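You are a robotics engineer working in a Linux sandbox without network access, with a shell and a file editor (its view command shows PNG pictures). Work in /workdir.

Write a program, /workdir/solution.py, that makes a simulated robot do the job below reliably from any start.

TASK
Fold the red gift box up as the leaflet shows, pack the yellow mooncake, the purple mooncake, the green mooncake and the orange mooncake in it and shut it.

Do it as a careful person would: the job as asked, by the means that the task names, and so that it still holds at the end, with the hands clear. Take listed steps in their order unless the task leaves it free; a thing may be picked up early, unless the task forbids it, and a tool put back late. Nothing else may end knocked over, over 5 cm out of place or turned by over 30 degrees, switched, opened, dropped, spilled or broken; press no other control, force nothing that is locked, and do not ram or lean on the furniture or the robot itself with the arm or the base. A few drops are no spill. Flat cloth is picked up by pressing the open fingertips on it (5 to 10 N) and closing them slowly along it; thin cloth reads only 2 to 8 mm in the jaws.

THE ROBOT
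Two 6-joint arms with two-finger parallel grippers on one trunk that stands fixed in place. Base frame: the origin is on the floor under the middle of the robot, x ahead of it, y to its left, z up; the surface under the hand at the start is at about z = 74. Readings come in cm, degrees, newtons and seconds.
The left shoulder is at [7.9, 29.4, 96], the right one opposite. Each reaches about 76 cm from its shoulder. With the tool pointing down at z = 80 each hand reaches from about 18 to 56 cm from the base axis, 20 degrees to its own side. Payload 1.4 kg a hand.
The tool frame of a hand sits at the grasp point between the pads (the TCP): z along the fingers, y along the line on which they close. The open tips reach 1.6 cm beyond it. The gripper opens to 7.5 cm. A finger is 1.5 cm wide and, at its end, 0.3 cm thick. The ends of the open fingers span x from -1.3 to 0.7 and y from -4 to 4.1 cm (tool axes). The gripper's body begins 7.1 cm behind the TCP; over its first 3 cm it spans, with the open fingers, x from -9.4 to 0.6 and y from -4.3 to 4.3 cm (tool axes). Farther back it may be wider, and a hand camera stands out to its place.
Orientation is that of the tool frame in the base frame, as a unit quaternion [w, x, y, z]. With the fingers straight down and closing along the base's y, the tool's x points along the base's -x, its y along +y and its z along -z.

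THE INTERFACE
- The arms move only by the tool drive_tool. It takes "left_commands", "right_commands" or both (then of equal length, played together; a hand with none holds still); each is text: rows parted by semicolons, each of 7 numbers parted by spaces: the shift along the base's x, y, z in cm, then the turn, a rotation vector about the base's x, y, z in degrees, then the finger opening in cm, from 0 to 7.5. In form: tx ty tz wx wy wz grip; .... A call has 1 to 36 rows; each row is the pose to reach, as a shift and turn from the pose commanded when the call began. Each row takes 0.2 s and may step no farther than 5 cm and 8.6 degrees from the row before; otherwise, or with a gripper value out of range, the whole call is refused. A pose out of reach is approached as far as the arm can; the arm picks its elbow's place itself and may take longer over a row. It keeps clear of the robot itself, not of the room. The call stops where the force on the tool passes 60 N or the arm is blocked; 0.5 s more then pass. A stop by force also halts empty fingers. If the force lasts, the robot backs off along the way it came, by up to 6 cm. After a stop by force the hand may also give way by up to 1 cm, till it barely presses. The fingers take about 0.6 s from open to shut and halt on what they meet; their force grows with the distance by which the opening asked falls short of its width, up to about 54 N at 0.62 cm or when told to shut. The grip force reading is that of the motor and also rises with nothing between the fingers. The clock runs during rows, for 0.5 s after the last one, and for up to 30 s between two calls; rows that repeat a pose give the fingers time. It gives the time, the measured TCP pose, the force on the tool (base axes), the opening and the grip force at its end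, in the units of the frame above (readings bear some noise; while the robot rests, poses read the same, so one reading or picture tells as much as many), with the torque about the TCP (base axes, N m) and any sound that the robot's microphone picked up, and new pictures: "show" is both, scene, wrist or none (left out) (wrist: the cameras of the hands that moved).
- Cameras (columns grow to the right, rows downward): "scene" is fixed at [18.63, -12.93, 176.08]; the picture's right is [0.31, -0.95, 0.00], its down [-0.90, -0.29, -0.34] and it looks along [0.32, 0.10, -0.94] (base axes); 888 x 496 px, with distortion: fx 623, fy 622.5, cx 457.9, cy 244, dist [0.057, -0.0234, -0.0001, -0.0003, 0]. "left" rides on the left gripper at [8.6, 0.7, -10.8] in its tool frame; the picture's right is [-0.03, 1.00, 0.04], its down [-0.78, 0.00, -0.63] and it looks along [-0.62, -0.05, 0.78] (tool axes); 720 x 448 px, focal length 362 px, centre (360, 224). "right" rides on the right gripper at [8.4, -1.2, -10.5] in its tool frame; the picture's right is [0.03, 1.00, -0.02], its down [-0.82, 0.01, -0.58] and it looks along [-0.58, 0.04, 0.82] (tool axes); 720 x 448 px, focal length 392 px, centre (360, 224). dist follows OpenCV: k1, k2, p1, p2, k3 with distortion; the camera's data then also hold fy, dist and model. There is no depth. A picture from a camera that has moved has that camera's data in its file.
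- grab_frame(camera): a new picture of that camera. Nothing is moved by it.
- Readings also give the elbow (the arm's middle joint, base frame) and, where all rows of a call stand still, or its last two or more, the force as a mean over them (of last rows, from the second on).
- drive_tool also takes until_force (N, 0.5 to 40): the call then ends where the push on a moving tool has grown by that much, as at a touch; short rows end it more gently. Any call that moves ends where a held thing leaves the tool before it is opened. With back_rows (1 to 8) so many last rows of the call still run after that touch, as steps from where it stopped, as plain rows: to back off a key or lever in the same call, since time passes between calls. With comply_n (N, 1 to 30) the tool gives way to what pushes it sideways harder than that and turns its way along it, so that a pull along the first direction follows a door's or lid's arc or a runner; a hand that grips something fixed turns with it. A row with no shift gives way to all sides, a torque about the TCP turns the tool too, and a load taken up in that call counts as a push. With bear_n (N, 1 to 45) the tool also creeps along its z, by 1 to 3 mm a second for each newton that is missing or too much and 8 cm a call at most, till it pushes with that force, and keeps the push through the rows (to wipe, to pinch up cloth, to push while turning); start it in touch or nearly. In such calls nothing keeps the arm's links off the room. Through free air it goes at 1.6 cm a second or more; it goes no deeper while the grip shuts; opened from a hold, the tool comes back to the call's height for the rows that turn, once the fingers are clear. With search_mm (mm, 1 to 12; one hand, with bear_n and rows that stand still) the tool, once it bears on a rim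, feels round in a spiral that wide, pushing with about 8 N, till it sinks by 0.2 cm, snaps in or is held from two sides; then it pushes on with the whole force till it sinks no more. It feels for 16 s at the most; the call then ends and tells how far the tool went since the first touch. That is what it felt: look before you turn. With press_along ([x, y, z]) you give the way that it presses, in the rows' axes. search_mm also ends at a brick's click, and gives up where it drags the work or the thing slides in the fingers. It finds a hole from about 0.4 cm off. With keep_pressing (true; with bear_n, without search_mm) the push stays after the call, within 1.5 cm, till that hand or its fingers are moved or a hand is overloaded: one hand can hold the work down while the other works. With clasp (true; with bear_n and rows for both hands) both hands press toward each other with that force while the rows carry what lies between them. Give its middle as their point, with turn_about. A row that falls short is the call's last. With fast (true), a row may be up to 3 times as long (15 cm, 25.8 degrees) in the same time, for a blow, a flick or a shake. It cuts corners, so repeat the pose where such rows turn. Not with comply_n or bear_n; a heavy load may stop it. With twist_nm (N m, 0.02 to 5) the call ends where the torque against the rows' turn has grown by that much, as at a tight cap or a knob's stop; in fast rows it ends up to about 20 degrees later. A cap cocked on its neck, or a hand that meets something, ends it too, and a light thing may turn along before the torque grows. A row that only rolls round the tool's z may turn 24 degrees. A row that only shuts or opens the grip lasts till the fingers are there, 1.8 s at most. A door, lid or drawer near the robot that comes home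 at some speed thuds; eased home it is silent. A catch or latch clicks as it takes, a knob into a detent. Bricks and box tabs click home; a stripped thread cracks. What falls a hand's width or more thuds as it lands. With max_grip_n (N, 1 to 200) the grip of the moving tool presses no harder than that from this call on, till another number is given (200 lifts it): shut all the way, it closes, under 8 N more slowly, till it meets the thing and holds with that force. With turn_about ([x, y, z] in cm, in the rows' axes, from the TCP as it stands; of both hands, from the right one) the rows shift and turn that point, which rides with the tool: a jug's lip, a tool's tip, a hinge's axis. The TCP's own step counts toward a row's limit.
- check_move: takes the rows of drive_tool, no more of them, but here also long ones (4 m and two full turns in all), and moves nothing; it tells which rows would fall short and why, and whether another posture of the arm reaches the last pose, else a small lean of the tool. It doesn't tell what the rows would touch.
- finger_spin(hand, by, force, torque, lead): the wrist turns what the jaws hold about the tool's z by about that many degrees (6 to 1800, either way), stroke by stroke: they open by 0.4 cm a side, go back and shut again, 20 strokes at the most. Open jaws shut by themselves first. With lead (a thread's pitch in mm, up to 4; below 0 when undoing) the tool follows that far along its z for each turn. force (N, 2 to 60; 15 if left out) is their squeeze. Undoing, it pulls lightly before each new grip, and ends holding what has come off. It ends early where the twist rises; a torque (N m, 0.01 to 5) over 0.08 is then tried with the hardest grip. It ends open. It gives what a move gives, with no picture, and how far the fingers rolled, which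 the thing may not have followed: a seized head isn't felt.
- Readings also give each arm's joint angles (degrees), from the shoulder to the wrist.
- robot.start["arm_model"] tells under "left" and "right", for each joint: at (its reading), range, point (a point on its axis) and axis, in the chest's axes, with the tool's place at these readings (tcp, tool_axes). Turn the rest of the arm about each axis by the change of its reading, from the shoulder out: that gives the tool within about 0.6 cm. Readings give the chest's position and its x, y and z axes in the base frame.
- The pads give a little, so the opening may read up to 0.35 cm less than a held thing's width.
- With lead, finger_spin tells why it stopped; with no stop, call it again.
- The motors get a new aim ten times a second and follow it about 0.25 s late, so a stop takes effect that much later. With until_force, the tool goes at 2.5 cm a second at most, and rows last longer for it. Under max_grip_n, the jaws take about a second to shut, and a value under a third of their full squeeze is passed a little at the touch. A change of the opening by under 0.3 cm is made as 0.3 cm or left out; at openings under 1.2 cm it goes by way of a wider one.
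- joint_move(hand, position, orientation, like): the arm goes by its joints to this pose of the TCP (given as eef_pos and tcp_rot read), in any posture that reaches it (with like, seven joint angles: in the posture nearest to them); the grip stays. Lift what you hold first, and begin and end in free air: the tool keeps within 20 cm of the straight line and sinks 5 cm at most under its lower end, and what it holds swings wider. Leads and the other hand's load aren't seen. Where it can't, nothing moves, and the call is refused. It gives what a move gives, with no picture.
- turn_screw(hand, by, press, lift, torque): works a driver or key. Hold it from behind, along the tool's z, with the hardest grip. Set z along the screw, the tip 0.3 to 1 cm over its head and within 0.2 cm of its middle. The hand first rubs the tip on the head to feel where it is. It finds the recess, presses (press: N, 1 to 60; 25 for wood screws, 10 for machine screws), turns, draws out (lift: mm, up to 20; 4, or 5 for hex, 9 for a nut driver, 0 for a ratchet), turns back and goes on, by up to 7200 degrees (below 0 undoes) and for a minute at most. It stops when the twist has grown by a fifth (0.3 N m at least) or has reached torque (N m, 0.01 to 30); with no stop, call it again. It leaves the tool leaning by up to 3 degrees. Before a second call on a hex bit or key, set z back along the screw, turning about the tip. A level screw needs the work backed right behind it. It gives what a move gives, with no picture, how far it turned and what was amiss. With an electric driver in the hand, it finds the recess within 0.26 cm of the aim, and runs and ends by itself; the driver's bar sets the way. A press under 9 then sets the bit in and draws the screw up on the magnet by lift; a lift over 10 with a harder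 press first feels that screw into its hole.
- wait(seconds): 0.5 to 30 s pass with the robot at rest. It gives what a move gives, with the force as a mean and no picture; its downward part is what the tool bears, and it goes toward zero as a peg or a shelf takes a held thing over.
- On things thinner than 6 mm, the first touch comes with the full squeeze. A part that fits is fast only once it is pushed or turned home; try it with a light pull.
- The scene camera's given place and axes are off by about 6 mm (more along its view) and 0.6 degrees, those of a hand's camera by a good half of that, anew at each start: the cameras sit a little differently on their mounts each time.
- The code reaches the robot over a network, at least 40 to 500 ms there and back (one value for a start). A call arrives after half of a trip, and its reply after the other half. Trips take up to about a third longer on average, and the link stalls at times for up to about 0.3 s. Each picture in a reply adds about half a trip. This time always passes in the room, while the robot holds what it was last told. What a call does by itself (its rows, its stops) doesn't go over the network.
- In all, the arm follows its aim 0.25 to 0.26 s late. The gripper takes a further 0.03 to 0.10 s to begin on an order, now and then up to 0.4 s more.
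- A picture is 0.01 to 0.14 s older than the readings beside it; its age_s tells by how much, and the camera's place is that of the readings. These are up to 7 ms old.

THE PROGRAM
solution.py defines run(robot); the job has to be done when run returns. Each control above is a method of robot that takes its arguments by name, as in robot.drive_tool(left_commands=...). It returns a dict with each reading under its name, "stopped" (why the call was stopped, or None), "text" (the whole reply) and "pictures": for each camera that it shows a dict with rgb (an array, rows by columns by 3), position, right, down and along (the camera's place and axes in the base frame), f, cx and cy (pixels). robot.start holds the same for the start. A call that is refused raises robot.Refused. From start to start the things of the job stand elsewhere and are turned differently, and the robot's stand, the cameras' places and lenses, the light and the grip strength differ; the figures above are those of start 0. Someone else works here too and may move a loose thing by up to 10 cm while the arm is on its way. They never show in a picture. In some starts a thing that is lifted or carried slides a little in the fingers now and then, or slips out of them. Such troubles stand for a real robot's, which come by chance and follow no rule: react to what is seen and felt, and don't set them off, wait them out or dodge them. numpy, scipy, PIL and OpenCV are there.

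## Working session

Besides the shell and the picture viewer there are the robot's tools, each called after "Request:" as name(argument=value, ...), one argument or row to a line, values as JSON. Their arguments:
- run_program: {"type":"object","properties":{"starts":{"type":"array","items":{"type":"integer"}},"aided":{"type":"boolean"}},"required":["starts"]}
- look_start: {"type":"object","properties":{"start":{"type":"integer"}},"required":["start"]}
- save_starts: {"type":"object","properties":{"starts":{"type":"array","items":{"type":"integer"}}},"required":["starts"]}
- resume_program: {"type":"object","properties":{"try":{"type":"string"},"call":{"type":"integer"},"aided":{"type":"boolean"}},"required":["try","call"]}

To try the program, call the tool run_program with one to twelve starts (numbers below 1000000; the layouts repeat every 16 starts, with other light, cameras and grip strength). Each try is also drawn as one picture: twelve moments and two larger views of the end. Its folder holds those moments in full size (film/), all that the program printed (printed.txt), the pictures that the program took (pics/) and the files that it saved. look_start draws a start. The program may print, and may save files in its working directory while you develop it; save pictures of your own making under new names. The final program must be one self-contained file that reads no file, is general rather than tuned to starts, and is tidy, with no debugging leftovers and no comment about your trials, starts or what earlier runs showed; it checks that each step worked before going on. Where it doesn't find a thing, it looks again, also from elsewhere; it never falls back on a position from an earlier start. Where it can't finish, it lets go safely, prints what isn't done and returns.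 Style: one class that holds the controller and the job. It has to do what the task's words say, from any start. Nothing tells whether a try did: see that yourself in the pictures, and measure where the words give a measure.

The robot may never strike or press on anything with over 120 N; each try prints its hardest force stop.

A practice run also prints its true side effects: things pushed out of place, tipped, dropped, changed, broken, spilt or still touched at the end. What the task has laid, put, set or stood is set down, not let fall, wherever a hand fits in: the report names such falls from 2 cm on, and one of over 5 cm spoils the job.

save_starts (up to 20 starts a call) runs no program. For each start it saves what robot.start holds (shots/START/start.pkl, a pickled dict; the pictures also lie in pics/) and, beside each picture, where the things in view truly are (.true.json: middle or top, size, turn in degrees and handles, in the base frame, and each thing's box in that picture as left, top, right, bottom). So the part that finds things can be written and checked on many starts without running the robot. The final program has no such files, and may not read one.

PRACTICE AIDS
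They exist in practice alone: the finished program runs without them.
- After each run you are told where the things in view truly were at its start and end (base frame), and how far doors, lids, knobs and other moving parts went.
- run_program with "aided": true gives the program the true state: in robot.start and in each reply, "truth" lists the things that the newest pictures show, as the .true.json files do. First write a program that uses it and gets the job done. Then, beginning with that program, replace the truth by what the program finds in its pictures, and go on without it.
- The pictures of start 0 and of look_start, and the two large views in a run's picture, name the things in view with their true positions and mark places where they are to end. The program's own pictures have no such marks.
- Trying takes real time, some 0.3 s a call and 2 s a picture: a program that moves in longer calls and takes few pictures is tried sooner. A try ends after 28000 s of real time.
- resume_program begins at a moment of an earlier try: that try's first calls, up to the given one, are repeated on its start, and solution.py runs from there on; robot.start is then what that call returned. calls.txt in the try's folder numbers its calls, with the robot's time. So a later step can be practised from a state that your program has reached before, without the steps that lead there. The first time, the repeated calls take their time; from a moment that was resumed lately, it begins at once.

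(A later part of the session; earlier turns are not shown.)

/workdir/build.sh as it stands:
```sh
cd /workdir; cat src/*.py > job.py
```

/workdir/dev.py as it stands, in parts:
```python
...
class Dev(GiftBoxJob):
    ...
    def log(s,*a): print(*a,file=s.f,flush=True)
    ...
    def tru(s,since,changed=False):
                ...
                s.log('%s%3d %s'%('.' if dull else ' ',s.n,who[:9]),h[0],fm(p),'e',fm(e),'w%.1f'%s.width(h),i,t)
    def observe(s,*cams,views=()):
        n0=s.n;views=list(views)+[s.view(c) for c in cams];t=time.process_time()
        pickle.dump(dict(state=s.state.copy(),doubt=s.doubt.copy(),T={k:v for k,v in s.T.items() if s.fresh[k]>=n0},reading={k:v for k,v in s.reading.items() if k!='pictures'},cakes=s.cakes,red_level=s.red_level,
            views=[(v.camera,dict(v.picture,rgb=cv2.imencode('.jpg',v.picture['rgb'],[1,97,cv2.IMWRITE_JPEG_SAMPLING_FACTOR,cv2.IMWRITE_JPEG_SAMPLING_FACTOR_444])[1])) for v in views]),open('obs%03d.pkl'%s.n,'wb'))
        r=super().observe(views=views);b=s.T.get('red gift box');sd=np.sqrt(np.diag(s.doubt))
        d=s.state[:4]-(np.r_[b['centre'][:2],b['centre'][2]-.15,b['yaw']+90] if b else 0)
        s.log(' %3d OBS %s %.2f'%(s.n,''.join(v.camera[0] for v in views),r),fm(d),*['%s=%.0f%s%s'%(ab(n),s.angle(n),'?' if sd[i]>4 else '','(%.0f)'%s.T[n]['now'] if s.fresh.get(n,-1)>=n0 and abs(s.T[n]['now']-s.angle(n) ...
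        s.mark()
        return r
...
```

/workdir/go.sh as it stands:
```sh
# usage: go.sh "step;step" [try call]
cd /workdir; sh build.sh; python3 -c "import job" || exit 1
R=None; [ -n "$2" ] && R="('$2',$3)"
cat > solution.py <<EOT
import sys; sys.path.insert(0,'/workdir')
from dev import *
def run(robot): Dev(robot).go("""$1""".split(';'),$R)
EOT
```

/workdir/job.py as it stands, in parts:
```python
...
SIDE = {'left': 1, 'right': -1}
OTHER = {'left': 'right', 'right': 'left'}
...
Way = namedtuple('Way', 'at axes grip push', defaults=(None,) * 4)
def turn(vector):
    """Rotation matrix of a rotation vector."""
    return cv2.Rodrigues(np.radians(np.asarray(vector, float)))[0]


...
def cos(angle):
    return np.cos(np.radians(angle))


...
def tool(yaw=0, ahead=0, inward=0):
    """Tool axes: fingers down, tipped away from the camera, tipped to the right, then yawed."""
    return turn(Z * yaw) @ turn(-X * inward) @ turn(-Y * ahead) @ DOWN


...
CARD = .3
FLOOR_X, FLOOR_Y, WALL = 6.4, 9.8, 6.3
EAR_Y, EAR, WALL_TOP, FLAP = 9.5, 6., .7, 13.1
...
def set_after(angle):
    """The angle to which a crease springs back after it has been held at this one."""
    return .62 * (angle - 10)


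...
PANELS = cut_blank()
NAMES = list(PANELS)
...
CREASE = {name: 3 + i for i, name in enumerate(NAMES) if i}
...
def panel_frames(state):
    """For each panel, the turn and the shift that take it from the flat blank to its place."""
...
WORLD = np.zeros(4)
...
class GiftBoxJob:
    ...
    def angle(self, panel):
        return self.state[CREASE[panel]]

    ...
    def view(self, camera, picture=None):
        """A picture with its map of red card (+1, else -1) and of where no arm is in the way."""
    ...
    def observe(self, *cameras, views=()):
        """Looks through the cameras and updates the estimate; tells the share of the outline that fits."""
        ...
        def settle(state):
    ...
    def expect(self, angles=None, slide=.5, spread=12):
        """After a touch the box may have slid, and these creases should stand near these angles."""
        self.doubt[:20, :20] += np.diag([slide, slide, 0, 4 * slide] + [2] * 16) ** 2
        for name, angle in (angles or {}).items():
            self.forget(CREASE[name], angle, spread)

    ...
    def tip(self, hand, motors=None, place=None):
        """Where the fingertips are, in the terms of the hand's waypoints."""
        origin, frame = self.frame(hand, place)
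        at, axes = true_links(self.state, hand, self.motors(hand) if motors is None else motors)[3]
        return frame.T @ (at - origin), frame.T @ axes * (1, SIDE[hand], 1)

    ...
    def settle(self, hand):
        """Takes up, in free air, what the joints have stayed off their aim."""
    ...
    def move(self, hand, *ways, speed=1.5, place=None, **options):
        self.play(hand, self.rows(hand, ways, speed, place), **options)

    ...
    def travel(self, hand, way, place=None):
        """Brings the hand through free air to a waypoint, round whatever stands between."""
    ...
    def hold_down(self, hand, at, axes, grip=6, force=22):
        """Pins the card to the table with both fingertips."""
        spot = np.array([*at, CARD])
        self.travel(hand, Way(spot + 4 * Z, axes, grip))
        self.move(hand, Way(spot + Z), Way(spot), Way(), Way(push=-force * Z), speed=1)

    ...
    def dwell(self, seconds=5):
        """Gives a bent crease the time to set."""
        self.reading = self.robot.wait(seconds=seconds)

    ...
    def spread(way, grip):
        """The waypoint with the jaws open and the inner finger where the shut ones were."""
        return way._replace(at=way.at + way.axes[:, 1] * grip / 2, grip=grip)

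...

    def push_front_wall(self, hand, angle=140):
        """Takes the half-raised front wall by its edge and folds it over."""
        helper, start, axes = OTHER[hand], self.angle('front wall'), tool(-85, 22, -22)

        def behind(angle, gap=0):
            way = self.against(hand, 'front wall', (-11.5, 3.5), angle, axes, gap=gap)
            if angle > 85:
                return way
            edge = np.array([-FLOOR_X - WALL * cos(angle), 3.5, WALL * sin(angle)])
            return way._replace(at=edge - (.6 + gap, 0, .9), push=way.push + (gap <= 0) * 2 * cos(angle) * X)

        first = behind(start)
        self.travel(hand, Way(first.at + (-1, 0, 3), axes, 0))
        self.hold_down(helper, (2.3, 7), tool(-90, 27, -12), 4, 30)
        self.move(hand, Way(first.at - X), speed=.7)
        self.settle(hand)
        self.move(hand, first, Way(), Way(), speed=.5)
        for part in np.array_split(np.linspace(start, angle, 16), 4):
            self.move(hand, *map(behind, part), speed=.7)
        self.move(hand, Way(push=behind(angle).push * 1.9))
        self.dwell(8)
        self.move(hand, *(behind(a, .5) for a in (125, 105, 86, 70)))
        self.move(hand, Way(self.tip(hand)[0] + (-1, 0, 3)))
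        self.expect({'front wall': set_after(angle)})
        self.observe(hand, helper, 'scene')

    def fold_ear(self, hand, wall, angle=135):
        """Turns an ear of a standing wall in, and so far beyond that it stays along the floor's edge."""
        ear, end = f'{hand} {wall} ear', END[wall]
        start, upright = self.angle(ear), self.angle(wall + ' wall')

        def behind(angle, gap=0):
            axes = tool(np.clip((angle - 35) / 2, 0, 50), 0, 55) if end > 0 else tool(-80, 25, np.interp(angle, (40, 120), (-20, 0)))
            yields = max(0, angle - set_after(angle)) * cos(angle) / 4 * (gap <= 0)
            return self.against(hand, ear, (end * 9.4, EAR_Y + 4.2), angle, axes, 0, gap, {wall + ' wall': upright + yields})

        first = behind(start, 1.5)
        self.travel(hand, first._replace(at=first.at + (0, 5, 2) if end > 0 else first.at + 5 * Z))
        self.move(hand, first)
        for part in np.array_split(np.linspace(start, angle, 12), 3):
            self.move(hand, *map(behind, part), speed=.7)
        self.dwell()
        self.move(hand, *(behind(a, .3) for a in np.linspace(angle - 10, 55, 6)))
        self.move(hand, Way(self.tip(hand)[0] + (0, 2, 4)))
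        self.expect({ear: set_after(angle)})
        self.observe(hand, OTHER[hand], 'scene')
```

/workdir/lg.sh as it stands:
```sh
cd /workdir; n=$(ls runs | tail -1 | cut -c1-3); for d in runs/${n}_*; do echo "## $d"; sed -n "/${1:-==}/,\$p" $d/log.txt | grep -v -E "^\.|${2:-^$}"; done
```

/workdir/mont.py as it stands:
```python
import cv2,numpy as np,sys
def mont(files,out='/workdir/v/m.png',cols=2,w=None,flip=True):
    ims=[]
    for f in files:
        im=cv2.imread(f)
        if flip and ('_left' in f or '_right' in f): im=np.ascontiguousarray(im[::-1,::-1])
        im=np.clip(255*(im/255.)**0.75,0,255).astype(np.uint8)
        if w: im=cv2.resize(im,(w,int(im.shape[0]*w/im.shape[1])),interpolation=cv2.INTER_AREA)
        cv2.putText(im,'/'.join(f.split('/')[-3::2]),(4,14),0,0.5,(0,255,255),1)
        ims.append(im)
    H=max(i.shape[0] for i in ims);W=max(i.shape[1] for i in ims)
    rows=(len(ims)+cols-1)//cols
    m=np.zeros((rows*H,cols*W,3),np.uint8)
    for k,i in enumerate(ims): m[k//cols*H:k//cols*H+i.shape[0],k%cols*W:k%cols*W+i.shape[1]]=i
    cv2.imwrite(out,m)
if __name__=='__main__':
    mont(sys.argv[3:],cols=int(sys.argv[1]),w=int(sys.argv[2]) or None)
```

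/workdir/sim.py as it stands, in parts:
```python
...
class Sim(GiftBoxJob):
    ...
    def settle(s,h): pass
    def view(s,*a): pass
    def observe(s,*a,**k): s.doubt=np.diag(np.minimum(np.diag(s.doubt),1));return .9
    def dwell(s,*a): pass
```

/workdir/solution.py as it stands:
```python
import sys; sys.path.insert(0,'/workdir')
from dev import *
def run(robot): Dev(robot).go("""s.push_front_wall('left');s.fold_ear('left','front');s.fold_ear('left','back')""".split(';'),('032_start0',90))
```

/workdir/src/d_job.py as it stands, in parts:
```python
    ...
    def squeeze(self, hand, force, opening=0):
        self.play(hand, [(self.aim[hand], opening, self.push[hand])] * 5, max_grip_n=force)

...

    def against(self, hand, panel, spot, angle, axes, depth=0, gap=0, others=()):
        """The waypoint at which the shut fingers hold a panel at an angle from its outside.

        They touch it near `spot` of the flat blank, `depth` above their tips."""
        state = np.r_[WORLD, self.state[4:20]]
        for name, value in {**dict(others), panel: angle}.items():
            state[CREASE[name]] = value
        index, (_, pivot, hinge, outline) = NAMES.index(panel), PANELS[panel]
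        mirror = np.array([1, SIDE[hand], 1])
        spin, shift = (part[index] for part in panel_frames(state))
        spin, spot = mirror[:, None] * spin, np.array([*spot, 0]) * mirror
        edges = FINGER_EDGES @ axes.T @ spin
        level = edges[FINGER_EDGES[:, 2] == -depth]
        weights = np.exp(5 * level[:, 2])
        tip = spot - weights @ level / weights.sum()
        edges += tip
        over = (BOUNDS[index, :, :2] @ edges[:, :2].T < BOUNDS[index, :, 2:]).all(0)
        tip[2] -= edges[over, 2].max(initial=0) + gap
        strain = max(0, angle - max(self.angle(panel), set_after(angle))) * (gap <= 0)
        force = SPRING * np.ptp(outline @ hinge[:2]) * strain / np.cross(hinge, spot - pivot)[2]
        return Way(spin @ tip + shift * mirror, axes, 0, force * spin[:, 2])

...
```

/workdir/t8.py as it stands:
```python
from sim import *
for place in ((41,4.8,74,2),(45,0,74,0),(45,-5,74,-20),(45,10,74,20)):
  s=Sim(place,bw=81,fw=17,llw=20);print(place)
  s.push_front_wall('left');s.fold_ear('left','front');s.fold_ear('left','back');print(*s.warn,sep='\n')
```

```bash
cd /workdir && python3 - <<'E'
import re
s=open('src/d_job.py').read()
a=s.index("    def push_front_wall"); b=s.index("    def fold_ear")
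s=s[:a]+'''    def push_front_wall(self, hand, angle=140):
        """Takes the edge of the half-raised front wall on a finger's pad and folds the wall over."""
        helper, start = OTHER[hand], self.angle('front wall')

        def behind(angle, gap=0):
            lean = np.interp(angle, (60, 130), (32, 15))
            spoke, pad, face = turn(Y * angle) @ -X, turn(Y * max(angle, 90 - lean)) @ -X, turn(Y * angle) @ Z
            at = (-FLOOR_X, 3.5, CARD / 2) + WALL * spoke - 1.2 * pad - (.2 + gap) * face
            push = (max(0, angle - max(start, set_after(angle))) * .08 * face - 2.5 * (angle < 45) * spoke) * (gap <= 0)
            return self.spread(Way(at, tool(-90, 0, -lean) @ turn(-Y * 25), push=push), 6)

        first = behind(start)
        self.travel(hand, Way(first.at + (-1, 0, 3), first.axes, first.grip))
        self.hold_down(helper, (2.3, 7), tool(-90, 27, -12), 4, 30)
        self.move(hand, Way(first.at - X), speed=.7)
        self.settle(hand)
        self.move(hand, first, Way(), Way(), speed=.5)
        self.view(hand)
        for part in np.array_split(np.linspace(start, angle, 16), 4):
            self.move(hand, *map(behind, part), speed=.7)
            self.view(hand)
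        self.move(hand, Way(push=behind(angle).push * 1.9))
        self.dwell(8)
        self.move(hand, *(behind(a, .5) for a in (125, 105, 86, 70)))
        self.move(hand, Way(self.tip(hand)[0] + (-1, 0, 3)))
        self.expect({'front wall': set_after(angle)})
        self.observe(hand, helper, 'scene')

'''+s[b:]
open('src/d_job.py','w').write(s)
E
sh go.sh "s.push_front_wall('left');assert s.angle('front wall')>60;s.fold_ear('left','front');s.fold_ear('left','back')" 032_start0 90; python3 t8.py; python3 -c "
from job import *
print((tool(-90,0,-32)@turn(-Y*25)).round(2)); print(tool(-90,25,-32).round(2))"
```

```text
(41, 4.8, 74, 2)

(45, 0, 74, 0)

(45, -5, 74, -20)
fold_ear>travel l  miss 0.1cm 24deg
fold_ear l  miss 0.1cm 20deg
fold_ear l  miss 0.1cm 18deg
(45, 10, 74, 20)

[[ 0.22  0.85  0.48]
 [ 0.91  0.   -0.42]
 [-0.36  0.53 -0.77]]
[[ 0.22  0.85  0.48]
 [ 0.91  0.   -0.42]
 [-0.36  0.53 -0.77]]
```

Request:
resume_program(
  try="032_start0",
  call=90,
  aided=true,
)

```text
start 0: the program ran to its end; ended at 274 s after 44 calls; force stops 0; side effects: moon box is still touched; picture: runs/034_start0/film.png
truly, at the start (base frame, cm): red gift box middle [41.1, 4.8, 74.2], turned -88.0 degrees; yellow mooncake middle [48.2, 31.4, 75.2], turned -49.0 degrees; red gift box inside top [41.5, 4.8, 74.3], turned -88.0 degrees; purple mooncake middle [59.1, -26.0, 75.2], turned -62.0 degrees; green mooncake middle [50.6, 41.9, 75.2], turned 158.0 degrees; orange mooncake middle [30.7, -20.9, 75.2], turned 83.0 degrees; red gift box right front ear middle [32.0, -7.8, 74.2], turned to -0.0 degrees (shut 90.0, open 0.0); red gift box front wall middle [31.6, 4.5, 74.2], turned to 0.0 degrees (shut 90.0, open 0.0); red gift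 box left front ear middle [31.3, 16.9, 74.2], turned to -0.0 degrees (shut 90.0, open 0.0); red gift box left wall top middle [40.6, 21.3, 74.2], turned to 0.0 degrees (shut 90.0, open 0.0); red gift box left outer wall middle [40.7, 17.8, 74.2], turned to 0.0 degrees (shut 90.0, open 0.0); red gift box left inner wall middle [40.5, 24.7, 74.2], turned to 0.0 degrees (shut 90.0, open 0.0); red gift box right outer wall middle [41.5, -8.2, 74.2], turned to 0.0 degrees (shut 90.0, open 0.0); red gift box right wall top middle [41.6, -11.7, 74.2], turned to 0.0 degrees (shut 90.0, open 0.0); red gift box right inner wall middle [41.7, -15.1, 74.2], turned to 0.0 degrees (shut 90.0, open 0.0); red gift box left back ear middle [50.1, 17.4, 74.2], turned to 0.0 degrees (shut 90.0, open 0.0)
truly, at the end (base frame, cm): red gift box middle [39.8, 5.1, 74.2], turned -84.0 degrees; yellow mooncake middle [48.2, 31.4, 75.2], turned -49.0 degrees; red gift box inside top [40.2, 5.1, 74.3], turned -84.0 degrees; purple mooncake middle [59.1, -26.0, 75.2], turned -62.0 degrees; green mooncake middle [50.6, 41.9, 75.2], turned 158.0 degrees; orange mooncake middle [30.7, -20.9, 75.2], turned 83.0 degrees; red gift box right outer wall middle [41.1, -7.8, 74.2], turned to 0.0 degrees (shut 90.0, open 0.0); red gift box left back ear middle [43.9, 15.6, 78.1], turned to 79.4 degrees (shut 90.0, open 0.0); red gift box right back ear middle [48.7, -6.4, 76.9], turned to -0.9 degrees (shut 90.0, open 0.0); red gift box left lid wing middle [49.7, 17.0, 86.0], turned to 20.7 degrees (shut 90.0, open 0.0); red gift box right wall top middle [41.4, -11.3, 74.2], turned to -0.2 degrees (shut 90.0, open 0.0); red gift box back wall middle [47.5, 5.9, 77.1], turned to 64.7 degrees (shut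 90.0, open 0.0); red gift box right front ear middle [33.2, -8.0, 76.9], turned to -1.0 degrees (shut 90.0, open 0.0); red gift box left wall top middle [38.2, 21.5, 74.2], turned to 0.3 degrees (shut 90.0, open 0.0); red gift box left outer wall middle [38.5, 18.0, 74.2], turned to 0.0 degrees (shut 90.0, open 0.0); red gift box left inner wall middle [37.8, 24.9, 74.2], turned to 0.2 degrees (shut 90.0, open 0.0)
truly, parts that move: red gift box right front ear turns from 90 (shut) to 0 (open) degrees: -0 at the start, -3.6 to 1.3 on the way, -1 at the end; red gift box front wall turns from 90 (shut) to 0 (open) degrees: 0 at the start, 0 to 115.4 on the way, 62.7 at the end; red gift box left front ear turns from 90 (shut) to 0 (open) degrees: -0 at the start, -0 to 142.9 on the way, 82.6 at the end; red gift box left wall top turns from 90 (shut) to 0 (open) degrees: 0 at the start, 0 to 0.3 on the way, 0.3 at the end; red gift box left outer wall turns from 90 (shut) to 0 (open) degrees: 0 at the start, 0 to 0 on the way, 0 at the end; red gift box left inner wall turns from 90 (shut) to 0 (open) degrees: 0 at the start, 0 to 0.3 on the way, 0.2 at the end; red gift box right outer wall turns from 90 (shut) to 0 (open) degrees: 0 at the start, 0 to 0 on the way, 0 at the end; red gift box right wall top turns from 90 (shut) to 0 (open) degrees: 0 at the start, -0.2 to 0 on the way, -0.2 at the end
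```

```bash
cd /workdir && sh lg.sh == settle
```

```text
## runs/034_start0
== s.push_front_wall('left') from call 90 t 189.1
  94 push_fron l -10.4,3.9,2.0 e -0.1,0.4,-0.2 w6.0  
  96 push_fron l -9.0,3.7,2.4 e 0.3,0.2,0.2 w6.0  
  98 push_fron l -8.0,3.7,4.6 e 0.1,0.2,-0.1 w6.0  fw=37
 100 push_fron l -5.9,3.8,6.2 e -0.5,0.3,-0.3 w6.0  fw=62
 102 push_fron l -2.8,3.8,5.8 e -0.4,0.3,-0.4 w6.0  fw=96
 104 push_fron l -1.6,3.6,3.9 e -1.8,0.1,-0.5 w6.0  fw=115 rfe=-3
 106 push_fron l -1.5,3.6,3.8 e -1.8,0.1,-0.6 w6.1  
 108 push_fron l -6.3,3.7,6.2 e -0.1,0.2,-0.0 w6.0  fw=68
 109 push_fron l -7.0,3.4,9.7 e 0.3,-0.3,0.6 w6.0  
 112 OBS lrs 0.86 -0.2,-0.7,-0.1,-0.3 fw=69 bw=72 llw=20 row=-3(0) rwt=3(-0) riw=3(0) 0.2s
== assert s.angle('front wall')>60 from call 112 t 228.6
== s.fold_ear('left','front') from call 112 t 228.6
 114 fold_ear l -10.9,14.4,1.4 e -0.7,0.5,-0.4 w0.1  
 115 fold_ear l -6.5,13.8,3.0 e -0.3,-0.4,-0.1 w0.0  fw=82 lfe=10
 116 fold_ear l -4.2,11.8,3.8 e -0.6,0.3,-0.3 w0.1  fw=87 lfe=68
 117 fold_ear l -5.6,7.2,4.0 e -0.6,-0.1,-0.1 w0.1  fw=63 lfe=143
 119 fold_ear l -6.0,14.2,3.2 e -0.6,0.3,-0.3 w0.1  lfe=83
 120 fold_ear l -6.4,16.3,7.1 e -0.4,0.2,-0.1 w0.1  
 123 OBS lrs 0.89 -0.2,-0.6,-0.1,-0.3 fw=68(63) bw=70 lfe=67?(83) llw=22 riw=3? 0.2s
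== s.fold_ear('left','back') from call 123 t 249.8
 125 fold_ear l 9.8,13.7,1.8 e -0.5,-0.1,-0.2 w0.1  
 126 fold_ear l 5.6,13.2,3.4 e 0.1,-0.0,-0.0 w0.1  bw=83 lbe=28
 127 fold_ear l 3.2,10.2,4.3 e -0.6,-0.2,0.1 w0.1  bw=80 lbe=87
 128 fold_ear l 4.9,6.7,4.2 e -0.4,-0.2,-0.0 w0.1  bw=65 lbe=136
 130 fold_ear l 5.6,12.6,4.0 e 0.6,0.0,0.2 w0.1  lbe=79
 131 fold_ear l 5.7,14.5,8.2 e 0.1,-0.0,0.2 w0.1  
 134 OBS lrs 0.88 0.1,-0.5,-0.2,-0.4 fw=68 bw=65 lfe=71? lbe=79 llw=21 0.3s
```

```bash
cd /workdir && ls runs/034_start0/pics/*.png | tr '\n' ' '; python3 mont.py 2 640 $(ls runs/034_start0/pics/*_left.png | sed -n '1p;5p') $(ls runs/034_start0/film/* | sed -n '5p;12p')
```

```text
runs/034_start0/pics/122_scene.png runs/034_start0/pics/130_left.png runs/034_start0/pics/132_left.png runs/034_start0/pics/134_left.png runs/034_start0/pics/137_left.png runs/034_start0/pics/139_left.png runs/034_start0/pics/145_left.png runs/034_start0/pics/146_right.png runs/034_start0/pics/147_scene.png runs/034_start0/pics/157_left.png runs/034_start0/pics/158_right.png runs/034_start0/pics/159_scene.png runs/034_start0/pics/169_left.png runs/034_start0/pics/170_right.png runs/034_start0/pics/171_scene.png 
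```

View /workdir/v/m.png

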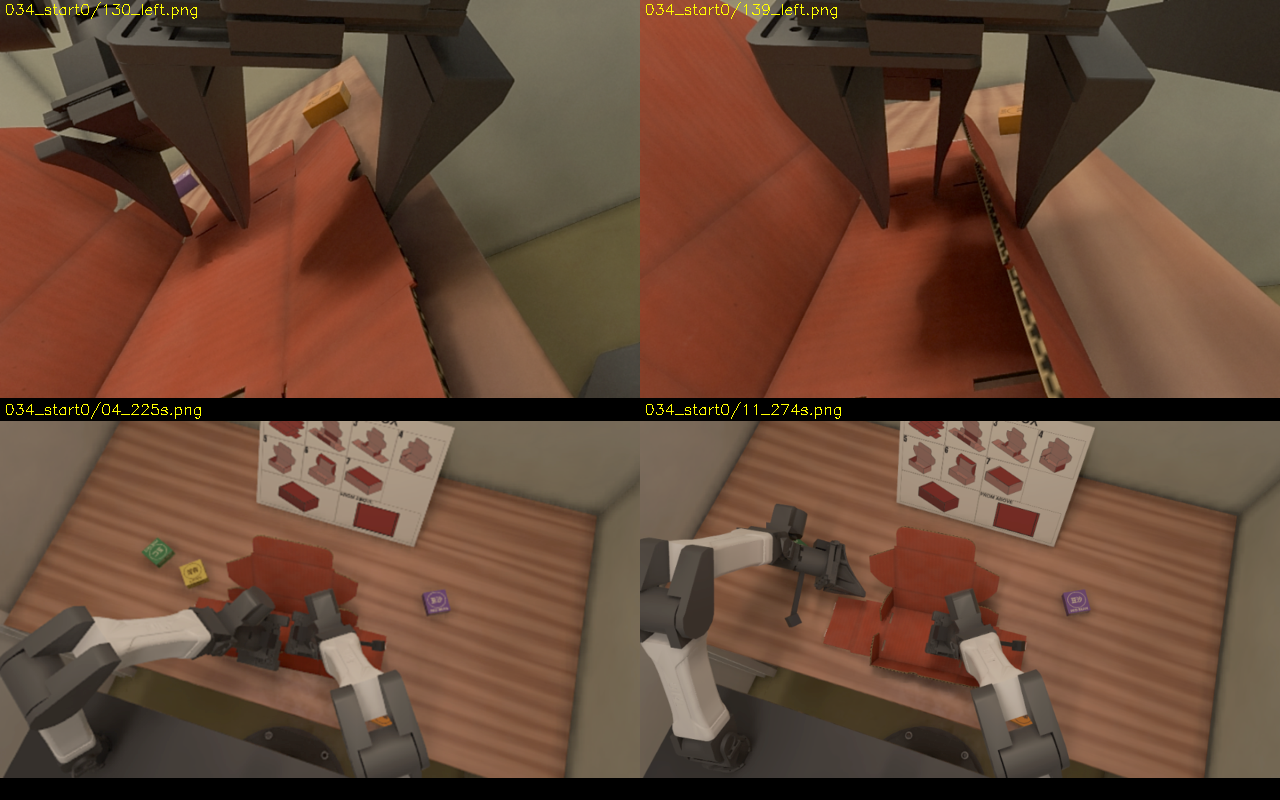

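```bash
cd /workdir && python3 - <<'E'
s=open('src/d_job.py').read()
a=s.index("    def against"); 
s=s[:a]+'''    def posed(self, hand, panel, angles):
        """The turn and the shift of a panel at these crease angles, in the terms of the hand's waypoints."""
        state = np.r_[WORLD, self.state[4:20]]
        for name, value in angles.items():
            state[CREASE[name]] = value
        mirror = np.array([1, SIDE[hand], 1])
        spin, shift = (part[NAMES.index(panel)] for part in panel_frames(state))
        return mirror[:, None] * spin * mirror, shift * mirror

    def hooked(self, hand, panel, edge, angles, axes, force=0, gap=0, grip=2.5):
        """The waypoint at which the pad of the hindmost finger bears a panel's edge, and later its tip the face."""
        spin, shift = self.posed(hand, panel, angles)
        out = np.cross(Z, PANELS[panel].axis) * (1, SIDE[hand], 1)
        spoke, face = spin @ out, spin[:, 2]
        on_pad = spoke @ out > -axes[:, 2] @ out
        forward = -np.sign(axes[:, 1] @ out) * axes[:, 1]
        pad = np.cross(forward, np.cross(out, Z)) if on_pad else spoke
        at = spin @ (*edge, 0) + shift - 1.2 * pad - gap * face + forward * grip / 2
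        return Way(at, axes, grip, (force * face - 2 * on_pad * spoke) * (gap <= 0))

'''+s[a:]
s+='''
    def raise_side(self, hand):
        """Stands a side wall up, rolls its inner half over the ears and presses the tabs home."""
        chain = [f'{hand} {name}' for name in ('outer wall', 'wall top', 'inner wall')]
        start = [self.angle(name) for name in chain]

        def lifted(outer):
            angles = outer, *(max(start[i], np.interp(outer, (0, 45, 90), by)) for i, by in ((1, (0, 13, 35)), (2, (0, 28, 35))))
            axes = tool(0, 22, np.interp(outer, (30, 90), (32, 20)))
            return self.hooked(hand, chain[2], (-1, FLOOR_Y + FLAP), dict(zip(chain, angles)), axes, outer / 70)

        def rolled(bend, lean, grip=None):
            spin, shift = self.posed(hand, chain[2], dict(zip(chain, (90, bend / 2, bend / 2))))
            at = spin @ (-1, FLOOR_Y + FLAP - 1.4, 0) + shift
            return self.spread(Way(at, tool(0, 22, lean), push=-2 * Z), (10.1 - at[1]) / cos(lean) if grip is None else grip)

        first = lifted(start[0])
        self.travel(hand, Way(first.at + (0, 1, 3), first.axes, first.grip))
        self.move(hand, Way(first.at + Y), speed=.7)
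        self.settle(hand)
        self.move(hand, first, Way(), Way(), speed=.5)
        for part in np.array_split(np.linspace(start[0], 90, 15), 3):
            self.move(hand, *map(lifted, part), speed=.7)
            self.view(hand)
        self.move(hand, rolled(70, 18, 0), Way(), rolled(70, 12, 0), rolled(70, 12, 5.5), speed=.5)
        self.view(hand)
        for bend, lean in ((90, 22), (110, 22), (135, 18), (155, 10), (170, 0)):
            self.move(hand, rolled(bend, lean), speed=.5, max_grip_n=10)
            self.view(hand)
        self.squeeze(hand, 25)
        self.view(hand)
        self.move(hand, Way(grip=4, push=0 * Z), Way(self.tip(hand)[0] + 9 * Z))
        self.expect(dict.fromkeys(chain, 90))
        self.observe(hand, OTHER[hand], 'scene')
'''
open('src/d_job.py','w').write(s)
s=open('dev.py').read()
s=s.replace("    def observe(s,*cams","""    def view(s,*a):
        v=super().view(*a);t=s.tru(s.n)
        if t: s.log(' %3d view'%s.n,t)
        return v
    def observe(s,*cams""")
open('dev.py','w').write(s)
E
sh go.sh "s.lever('left',(0,16.8),Y,6.1,tool(0,25));s.expect({'left inner wall':20});s.observe('left','scene');s.raise_side('left')" 034_start0 134
cat > t8.py <<'E'
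from sim import *
for place in ((40,5,74,6),(45,0,74,0),(45,-5,74,-20),(45,10,74,20)):
  s=Sim(place,bw=70,fw=70,llw=20,lfe=80,lbe=80,liw=20);print(place)
  s.hold_down('right', (2.3, 7), tool(-90, 27, -12), 4, 30)
  s.raise_side('left');print(*s.warn,sep='\n')
E
python3 t8.py
```

```text
(40, 5, 74, 6)

(45, 0, 74, 0)

(45, -5, 74, -20)

(45, 10, 74, 20)
```

Request:
resume_program(
  try="034_start0",
  call=134,
  aided=true,
)

```text
start 0: the program ran to its end; ended at 338 s after 43 calls; force stops 0; side effects: moon box is still touched; picture: runs/035_start0/film.png
truly, at the start (base frame, cm): red gift box middle [41.1, 4.8, 74.2], turned -88.0 degrees; yellow mooncake middle [48.2, 31.4, 75.2], turned -49.0 degrees; red gift box inside top [41.5, 4.8, 74.3], turned -88.0 degrees; purple mooncake middle [59.1, -26.0, 75.2], turned -62.0 degrees; green mooncake middle [50.6, 41.9, 75.2], turned 158.0 degrees; orange mooncake middle [30.7, -20.9, 75.2], turned 83.0 degrees; red gift box right front ear middle [32.0, -7.8, 74.2], turned to -0.0 degrees (shut 90.0, open 0.0); red gift box front wall middle [31.6, 4.5, 74.2], turned to 0.0 degrees (shut 90.0, open 0.0); red gift box left front ear middle [31.3, 16.9, 74.2], turned to -0.0 degrees (shut 90.0, open 0.0); red gift box left wall top middle [40.6, 21.3, 74.2], turned to 0.0 degrees (shut 90.0, open 0.0); red gift box left outer wall middle [40.7, 17.8, 74.2], turned to 0.0 degrees (shut 90.0, open 0.0); red gift box left inner wall middle [40.5, 24.7, 74.2], turned to 0.0 degrees (shut 90.0, open 0.0); red gift box right outer wall middle [41.5, -8.2, 74.2], turned to 0.0 degrees (shut 90.0, open 0.0); red gift box right wall top middle [41.6, -11.7, 74.2], turned to 0.0 degrees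 (shut 90.0, open 0.0); red gift box right inner wall middle [41.7, -15.1, 74.2], turned to 0.0 degrees (shut 90.0, open 0.0); red gift box left back ear middle [50.1, 17.4, 74.2], turned to 0.0 degrees (shut 90.0, open 0.0)
truly, at the end (base frame, cm): red gift box middle [39.8, 5.1, 74.2], turned -84.0 degrees; yellow mooncake middle [48.2, 31.4, 75.2], turned -49.0 degrees; red gift box inside top [40.2, 5.1, 74.3], turned -84.0 degrees; purple mooncake middle [59.1, -26.0, 75.2], turned -62.0 degrees; green mooncake middle [50.6, 41.9, 75.2], turned 158.0 degrees; orange mooncake middle [30.7, -20.9, 75.2], turned 83.0 degrees; red gift box left inner wall middle [38.4, 19.2, 82.3], turned to 12.0 degrees (shut 90.0, open 0.0); red gift box right outer wall middle [41.1, -7.8, 74.2], turned to 0.0 degrees (shut 90.0, open 0.0); red gift box right back ear middle [48.7, -6.4, 76.9], turned to -0.9 degrees (shut 90.0, open 0.0); red gift box left wall top middle [38.4, 19.4, 78.9], turned to 39.3 degrees (shut 90.0, open 0.0); red gift box right wall top middle [41.5, -11.3, 74.2], turned to -0.2 degrees (shut 90.0, open 0.0); red gift box back wall middle [47.5, 5.9, 77.1], turned to 65.0 degrees (shut 90.0, open 0.0); red gift box left front ear middle [32.8, 15.1, 78.2], turned to 66.0 degrees (shut 90.0, open 0.0); red gift box right front ear middle [32.9, -8.0, 76.7], turned to -1.0 degrees (shut 90.0, open 0.0); red gift box left outer wall middle [38.6, 17.1, 76.4], turned to 44.0 degrees (shut 90.0, open 0.0); red gift box front wall middle [31.7, 4.3, 76.8], turned to 55.9 degrees (shut 90.0, open 0.0)
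truly, parts that move: red gift box right front ear turns from 90 (shut) to 0 (open) degrees: -0 at the start, -3.6 to 1.3 on the way, -1 at the end; red gift box front wall turns from 90 (shut) to 0 (open) degrees: 0 at the start, 0 to 115.4 on the way, 55.9 at the end; red gift box left front ear turns from 90 (shut) to 0 (open) degrees: -0 at the start, -0 to 142.9 on the way, 66 at the end; red gift box left wall top turns from 90 (shut) to 0 (open) degrees: 0 at the start, 0 to 73.9 on the way, 39.3 at the end; red gift box left outer wall turns from 90 (shut) to 0 (open) degrees: 0 at the start, 0 to 103.3 on the way, 44 at the end; red gift box left inner wall turns from 90 (shut) to 0 (open) degrees: 0 at the start, 0 to 28.6 on the way, 12 at the end; red gift box right outer wall turns from 90 (shut) to 0 (open) degrees: 0 at the start, 0 to 0 on the way, 0 at the end; red gift box right wall top turns from 90 (shut) to 0 (open) degrees: 0 at the start, -0.2 to 0 on the way, -0.2 at the end
```

```bash
cd /workdir && sh lg.sh == settle
```

```text
## runs/035_start0
== s.lever('left',(0,16.8),Y,6.1,tool(0,25)) from call 134 t 274.3
 136 lever l -0.3,19.7,0.8 e -0.3,0.0,-0.2 w7.5  
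 139 lever l -0.4,19.5,-0.0 e -0.4,0.1,-0.2 w7.5  
 140 squeeze l -0.4,19.4,-0.0 e -0.4,0.0,-0.2 w6.9  
 141 lever l -0.3,16.9,1.9 e -0.3,-1.6,-0.9 w5.4 arm:0.5 lbe=130 bw=73 liw=9 lfe=104
 143 lever l 0.1,17.8,3.0 e 0.1,-0.6,0.2 w6.9  lbe=136
 144 lever l 0.4,17.6,8.1 e 0.2,-0.1,0.1 w7.5  lbe=80 lfe=83
== s.expect({'left inner wall':20}) from call 144 t 299.4
== s.observe('left','scene') from call 144 t 299.4
 146 OBS ls 0.90 -0.2,-0.5,-0.2,-0.4 fw=67 bw=69 lfe=85 lbe=79 llw=21 liw=10? 0.2s
== s.raise_side('left') from call 146 t 299.4
 148 raise_sid l -1.4,22.0,0.9 e -0.4,-0.1,0.0 w2.6  
 153 raise_sid l -1.0,21.1,1.0 e -0.0,-0.0,0.1 w2.6  
 154 raise_sid l -1.0,18.5,7.5 e -0.0,0.1,-0.0 w2.6  lwt=8 low=22 liw=20
 156 raise_sid l -0.8,10.9,11.7 e 0.2,0.1,0.3 w2.6  low=66
 158 raise_sid l -1.0,4.1,9.6 e 0.0,0.4,0.4 w2.5  bw=69 lwt=14 low=103 lfe=123
 159 view lbe=139
 160 raise_sid l -1.4,8.4,7.7 e -0.4,0.7,-0.5 w5.5  lbe=84 bw=65 lwt=2 low=79 liw=12 lfe=84
 162 raise_sid l -1.7,10.2,5.4 e -0.7,2.8,-0.6 w5.8  lbe=81 lwt=9 low=57 liw=20
 164 raise_sid l -1.7,12.2,3.0 e -0.7,4.8,-1.3 w5.9  lwt=33 low=29 liw=29
 166 raise_sid l -1.7,13.4,1.2 e -0.7,5.5,-1.5 w4.6  lwt=60 low=14 liw=22 lfe=62
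 167 view fw=60
 168 raise_sid l -1.8,13.8,1.2 e -0.8,5.2,-0.9 w3.7  lwt=67 low=17 liw=18 lfe=54
 170 raise_sid l -1.9,13.7,1.8 e -0.9,4.6,-0.1 w3.4  lwt=71 low=26 liw=13 fw=56 lfe=57
 172 squeeze l -1.9,13.8,2.2 e -0.9,4.7,0.3 w2.5  lwt=74 low=30 lfe=53
 174 raise_sid l -1.5,13.8,11.7 e 0.4,-0.0,0.4 w4.0  lwt=39 low=44 lfe=66
 177 OBS lrs 0.77 0.1,-0.5,-0.2,-0.4 fw=67(56) bw=65 lfe=85(66) lbe=80 llw=21 low=41 lwt=98?(39) liw=86?(12) 0.4s
```

```bash
cd /workdir && python3 mont.py 2 560 $(ls runs/035_start0/pics/*_left.png | sed -n '3,6p')
```

```text
(no output)
```

View /workdir/v/m.png

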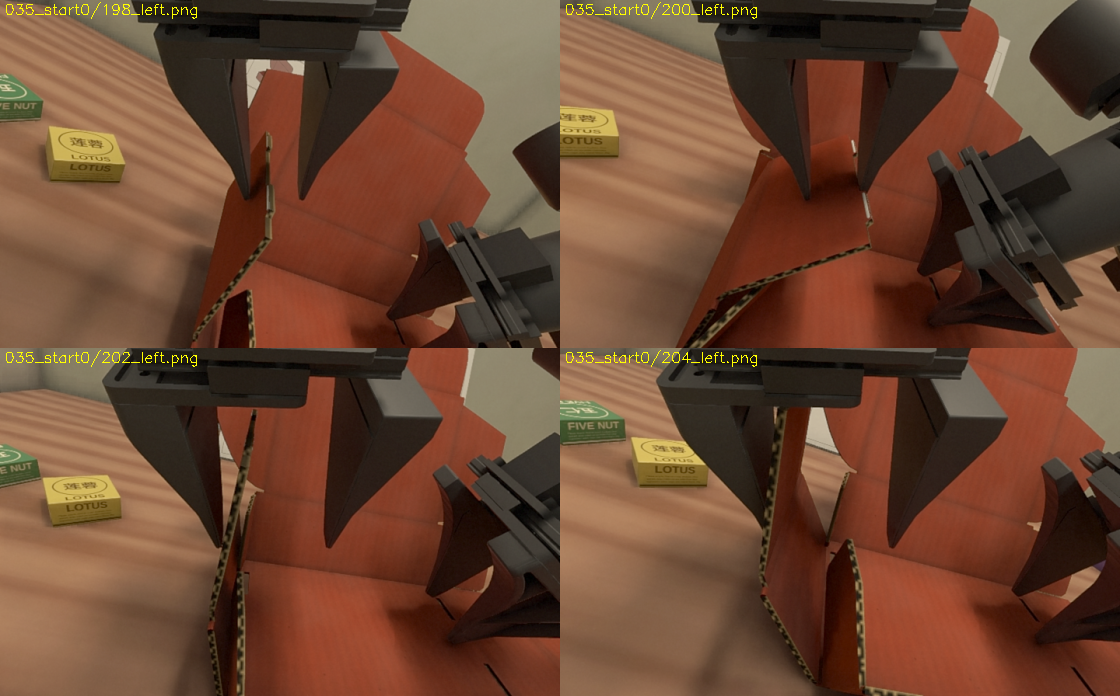

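```bash
cd /workdir && python3 - <<'E'
s=open('src/d_job.py').read()
a=s.index("    def raise_side"); 
s=s[:a]+'''    def raise_side(self, hand):
        """Stands a side wall up, rolls its inner half over the ears and presses the tabs home."""
        chain = [f'{hand} {name}' for name in ('outer wall', 'wall top', 'inner wall')]
        start = [self.angle(name) for name in chain]

        def lifted(*angles):
            angles = np.maximum(start, angles)
            axes = tool(0, 22, np.interp(angles.sum(), (60, 160), (32, 20)))
            return self.hooked(hand, chain[2], (-1, FLOOR_Y + FLAP), dict(zip(chain, angles)), axes, angles.sum() / 120, 0, 4)

        def rolled(bend, lean, grip=None):
            spin, shift = self.posed(hand, chain[2], dict(zip(chain, (90, bend / 2, bend / 2))))
            at = spin @ (-1, FLOOR_Y + FLAP - 1.3, 0) + shift
            return self.spread(Way(at, tool(0, 22, lean), push=-2 * Z), (10.1 - at[1]) / cos(lean) if grip is None else grip)

        first = lifted(*start)
        self.travel(hand, Way(first.at + (0, 1, 3), first.axes, first.grip))
        self.move(hand, Way(first.at + Y), speed=.7)
        self.settle(hand)
        self.move(hand, first, Way(), Way(), speed=.5)
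        self.move(hand, *(lifted(a, a / 6, 20) for a in range(10, 81, 10)), speed=.7)
        self.view(hand)
        self.move(hand, lifted(88, 20, 22), lifted(90, 30, 30), speed=.7)
        self.view(hand)
        self.move(hand, lifted(90, 37, 37), lifted(90, 44, 44), speed=.7)
        self.view(hand)
        self.move(hand, rolled(88, 18, 0), Way(), rolled(88, 0, 0), rolled(88, 0, 6), speed=.5)
        self.view(hand)
        for bend, lean in ((90, 22), (110, 22), (135, 18), (155, 10), (170, 0)):
            self.move(hand, rolled(bend, lean), speed=.5, max_grip_n=10)
            self.view(hand)
        self.squeeze(hand, 25)
        self.view(hand)
        self.move(hand, Way(grip=4, push=0 * Z), Way(self.tip(hand)[0] + 9 * Z))
        self.expect(dict.fromkeys(chain, 90))
        self.observe(hand, OTHER[hand], 'scene')
'''
open('src/d_job.py','w').write(s)
E
sh go.sh "s.raise_side('left')" 035_start0 146
```

```text
(no output)
```

Request:
resume_program(
  try="035_start0",
  call=146,
  aided=true,
)

```text
start 0: the program ran to its end; ended at 339 s after 31 calls; force stops 0; side effects: moon box is still touched; picture: runs/036_start0/film.png
truly, at the start (base frame, cm): red gift box middle [41.1, 4.8, 74.2], turned -88.0 degrees; yellow mooncake middle [48.2, 31.4, 75.2], turned -49.0 degrees; red gift box inside top [41.5, 4.8, 74.3], turned -88.0 degrees; purple mooncake middle [59.1, -26.0, 75.2], turned -62.0 degrees; green mooncake middle [50.6, 41.9, 75.2], turned 158.0 degrees; orange mooncake middle [30.7, -20.9, 75.2], turned 83.0 degrees; red gift box right front ear middle [32.0, -7.8, 74.2], turned to -0.0 degrees (shut 90.0, open 0.0); red gift box front wall middle [31.6, 4.5, 74.2], turned to 0.0 degrees (shut 90.0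, open 0.0); red gift box left front ear middle [31.3, 16.9, 74.2], turned to -0.0 degrees (shut 90.0, open 0.0); red gift box left wall top middle [40.6, 21.3, 74.2], turned to 0.0 degrees (shut 90.0, open 0.0); red gift box left outer wall middle [40.7, 17.8, 74.2], turned to 0.0 degrees (shut 90.0, open 0.0); red gift box left inner wall middle [40.5, 24.7, 74.2], turned to 0.0 degrees (shut 90.0, open 0.0); red gift box right outer wall middle [41.5, -8.2, 74.2], turned to 0.0 degrees (shut 90.0, open 0.0); red gift box right wall top middle [41.6, -11.7, 74.2], turned to 0.0 degrees (shut 90.0, open 0.0); red gift box right inner wall middle [41.7, -15.1, 74.2], turned to 0.0 degrees (shut 90.0, open 0.0); red gift box left back ear middle [50.1, 17.4, 74.2], turned to 0.0 degrees (shut 90.0, open 0.0)
truly, at the end (base frame, cm): red gift box middle [39.8, 5.1, 74.2], turned -84.0 degrees; yellow mooncake middle [48.2, 31.4, 75.2], turned -49.0 degrees; red gift box inside top [40.2, 5.2, 74.3], turned -84.0 degrees; purple mooncake middle [59.1, -26.0, 75.2], turned -62.0 degrees; green mooncake middle [50.6, 41.9, 75.2], turned 158.0 degrees; orange mooncake middle [30.7, -20.9, 75.2], turned 83.0 degrees; red gift box right outer wall middle [41.1, -7.8, 74.2], turned to 0.0 degrees (shut 90.0, open 0.0); red gift box right back ear middle [48.3, -6.5, 77.1], turned to -0.9 degrees (shut 90.0, open 0.0); red gift box right wall top middle [41.4, -11.3, 74.2], turned to -0.2 degrees (shut 90.0, open 0.0); red gift box lid middle [49.6, 6.1, 86.3], turned to -0.1 degrees (shut 90.0, open 0.0); red gift box left lid wing middle [47.8, 16.8, 86.6], turned to 20.7 degrees (shut 90.0, open 0.0); red gift box back wall middle [47.1, 5.8, 77.2], turned to 74.3 degrees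 (shut 90.0, open 0.0); red gift box right front ear middle [33.3, -7.9, 76.9], turned to -1.0 degrees (shut 90.0, open 0.0); red gift box left inner wall middle [38.6, 17.8, 82.9], turned to 44.7 degrees (shut 90.0, open 0.0); red gift box tuck flap middle [52.0, 6.3, 94.9], turned to 0.1 degrees (shut 90.0, open 0.0); red gift box front wall middle [32.1, 4.4, 77.0], turned to 64.4 degrees (shut 90.0, open 0.0)
truly, parts that move: red gift box right front ear turns from 90 (shut) to 0 (open) degrees: -0 at the start, -1 to -0 on the way, -1 at the end; red gift box front wall turns from 90 (shut) to 0 (open) degrees: 0 at the start, 0 to 64.4 on the way, 64.4 at the end; red gift box left front ear turns from 90 (shut) to 0 (open) degrees: -0 at the start, -0 to 155.7 on the way, 154.9 at the end; red gift box left wall top turns from 90 (shut) to 0 (open) degrees: 0 at the start, 0 to 22.6 on the way, 20.6 at the end; red gift box left outer wall turns from 90 (shut) to 0 (open) degrees: 0 at the start, 0 to 97.3 on the way, 97.1 at the end; red gift box left inner wall turns from 90 (shut) to 0 (open) degrees: 0 at the start, 0 to 83.1 on the way, 44.7 at the end; red gift box right outer wall turns from 90 (shut) to 0 (open) degrees: 0 at the start, 0 to 0 on the way, 0 at the end; red gift box right wall top turns from 90 (shut) to 0 (open) degrees: 0 at the start, -0.2 to 0 on the way, -0.2 at the end
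```

```bash
cd /workdir && sh lg.sh == settle
```

```text
## runs/036_start0
== s.raise_side('left') from call 146 t 299.7
 148 raise_sid l -1.4,21.4,1.3 e -0.4,-0.1,0.1 w4.1  
 153 raise_sid l -1.2,21.2,1.3 e -0.2,0.7,0.1 w4.1  
 154 raise_sid l -0.6,7.3,12.2 e 0.4,0.0,-0.3 w4.1  lwt=8 liw=19 low=82 lfe=86
 156 raise_sid l -0.6,3.5,10.3 e 0.4,0.0,-0.1 w4.1  lwt=19 liw=30 low=96 lbe=109 lfe=105
 158 raise_sid l -0.7,2.6,8.1 e 0.3,0.1,0.1 w4.1  lwt=15 liw=66 lbe=112 bw=70
 160 raise_sid l -0.1,6.9,7.5 e 0.9,-0.6,0.2 w6.0  lwt=21 liw=80 low=64 lbe=80 lfe=76
 162 raise_sid l -0.2,8.1,8.1 e 0.8,0.8,2.1 w6.0  liw=83 low=54 lfe=71
 163 view low=57 lfe=74
 164 raise_sid l -0.3,3.7,7.9 e 0.7,-3.7,3.6 w5.9  liw=79 low=97 lbe=140 bw=80 lfe=156
 166 raise_sid l 1.3,3.0,7.3 e 2.3,-4.8,4.6 w4.7  liw=76
 168 raise_sid l 2.4,3.2,6.6 e 3.4,-5.3,4.5 w3.2  liw=78
 170 raise_sid l 2.6,3.5,6.1 e 3.6,-5.6,4.3 w2.1  
 172 squeeze l 2.7,4.4,5.8 e 3.7,-4.8,4.0 w0.0  
 174 raise_sid l 3.6,4.4,14.7 e 0.9,0.0,-0.2 w4.0  liw=45 bw=74
 177 OBS lrs 0.79 -0.3,-0.7,-0.2,-0.4 fw=67 bw=72 lfe=85 lbe=83 llw=20 low=55 lwt=92? liw=88?(45) 0.4s
```

```bash
cd /workdir && python3 mont.py 3 480 $(ls runs/036_start0/pics/*_left.png | sed -n '2,6p') $(ls runs/036_start0/pics/*_right.png | tail -1)
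```

```text
(no output)
```

View /workdir/v/m.png

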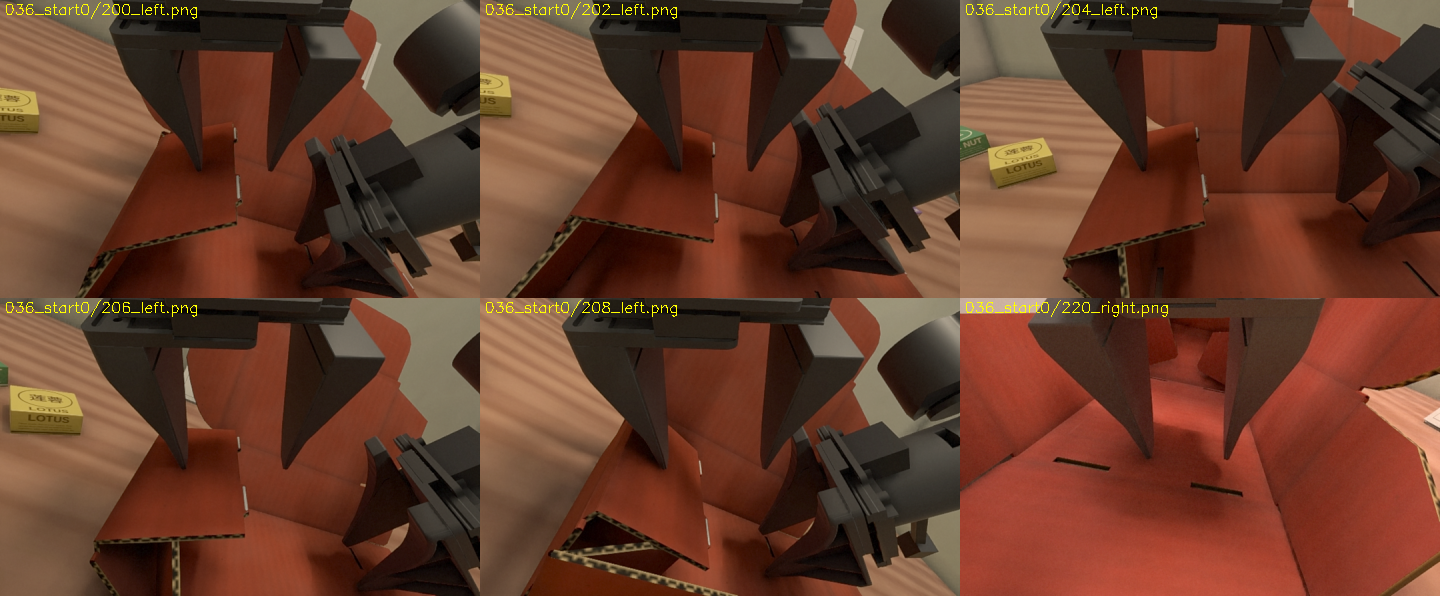

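```bash
cd /workdir && python3 - <<'E'
s=open('src/d_job.py').read()
a=s.index("    def raise_side"); 
s=s[:a]+'''    def raise_side(self, hand):
        """Stands a side wall up by the edge of its inner half."""
        chain = [f'{hand} {name}' for name in SIDE_WALL]
        start = [self.angle(name) for name in chain]

        def lifted(angle, gap=0):
            angles = dict(zip(chain, np.maximum(start, (angle, angle / 6, 20 * (angle > 5)))))
            return self.hooked(hand, chain[2], (-1, FLOOR_Y + FLAP), angles, tool(0, 22, 32), angle / 90, gap, 4)

        first = lifted(0)
        self.travel(hand, Way(first.at + (0, 1, 3), first.axes, first.grip))
        self.move(hand, Way(first.at + Y), speed=.7)
        self.settle(hand)
        self.move(hand, first, Way(), Way(), *map(lifted, range(10, 91, 10)), speed=.7)
        self.dwell()
        self.move(hand, *(lifted(angle, .6) for angle in range(80, 39, -10)))
        self.move(hand, Way(self.tip(hand)[0] + (0, 2, 4)))
        self.expect(dict(zip(chain, (55, 5, 12))))
        self.observe(hand, OTHER[hand], 'scene')

    def roll_side(self, hand):
        """Rolls a side wall's inner half over the ears with one finger while the other holds the outer half."""
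        chain = [f'{hand} {name}' for name in SIDE_WALL]
        start = [self.angle(name) for name in chain]

        def rolled(outer, bend, lean, gap=0):
            spin, shift = self.posed(hand, chain[2], dict(zip(chain, (outer, bend / 2, bend / 2))))
            at = spin @ (-1, FLOOR_Y + FLAP - 1.3, -.2 - gap) + shift
            return self.spread(Way(at, tool(0, 22, lean), push=spin[:, 2] * (gap <= 0)), min(7, (10.1 - at[1]) / cos(lean) + 9 * (bend < 50)))

        first = rolled(start[0], start[1] + start[2], 40, 1.5)
        self.travel(hand, first._replace(at=first.at + (0, 2, 2), grip=5))
        self.move(hand, first._replace(grip=5), rolled(70, 25, 40), rolled(80, 35, 40), rolled(84, 55, 40), speed=.7)
        self.view(hand)
        for bend, lean in ((70, 36), (90, 28), (110, 22), (135, 18), (155, 10), (170, 0)):
            self.move(hand, rolled(86, bend, lean), speed=.5, max_grip_n=10)
            self.view(hand)
        self.squeeze(hand, 25)
        self.view(hand)
        self.move(hand, Way(grip=4, push=0 * Z), Way(self.tip(hand)[0] + 9 * Z))
        self.expect(dict.fromkeys(chain, 90))
        self.observe(hand, OTHER[hand], 'scene')
'''
open('src/d_job.py','w').write(s)
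s=open('src/a_head.py').read()
s=s.replace("END = {","SIDE_WALL = ('outer wall', 'wall top', 'inner wall')\nEND = {")
open('src/a_head.py','w').write(s)
E
sh go.sh "s.raise_side('left');s.roll_side('left')" 035_start0 146
```

```text
(no output)
```

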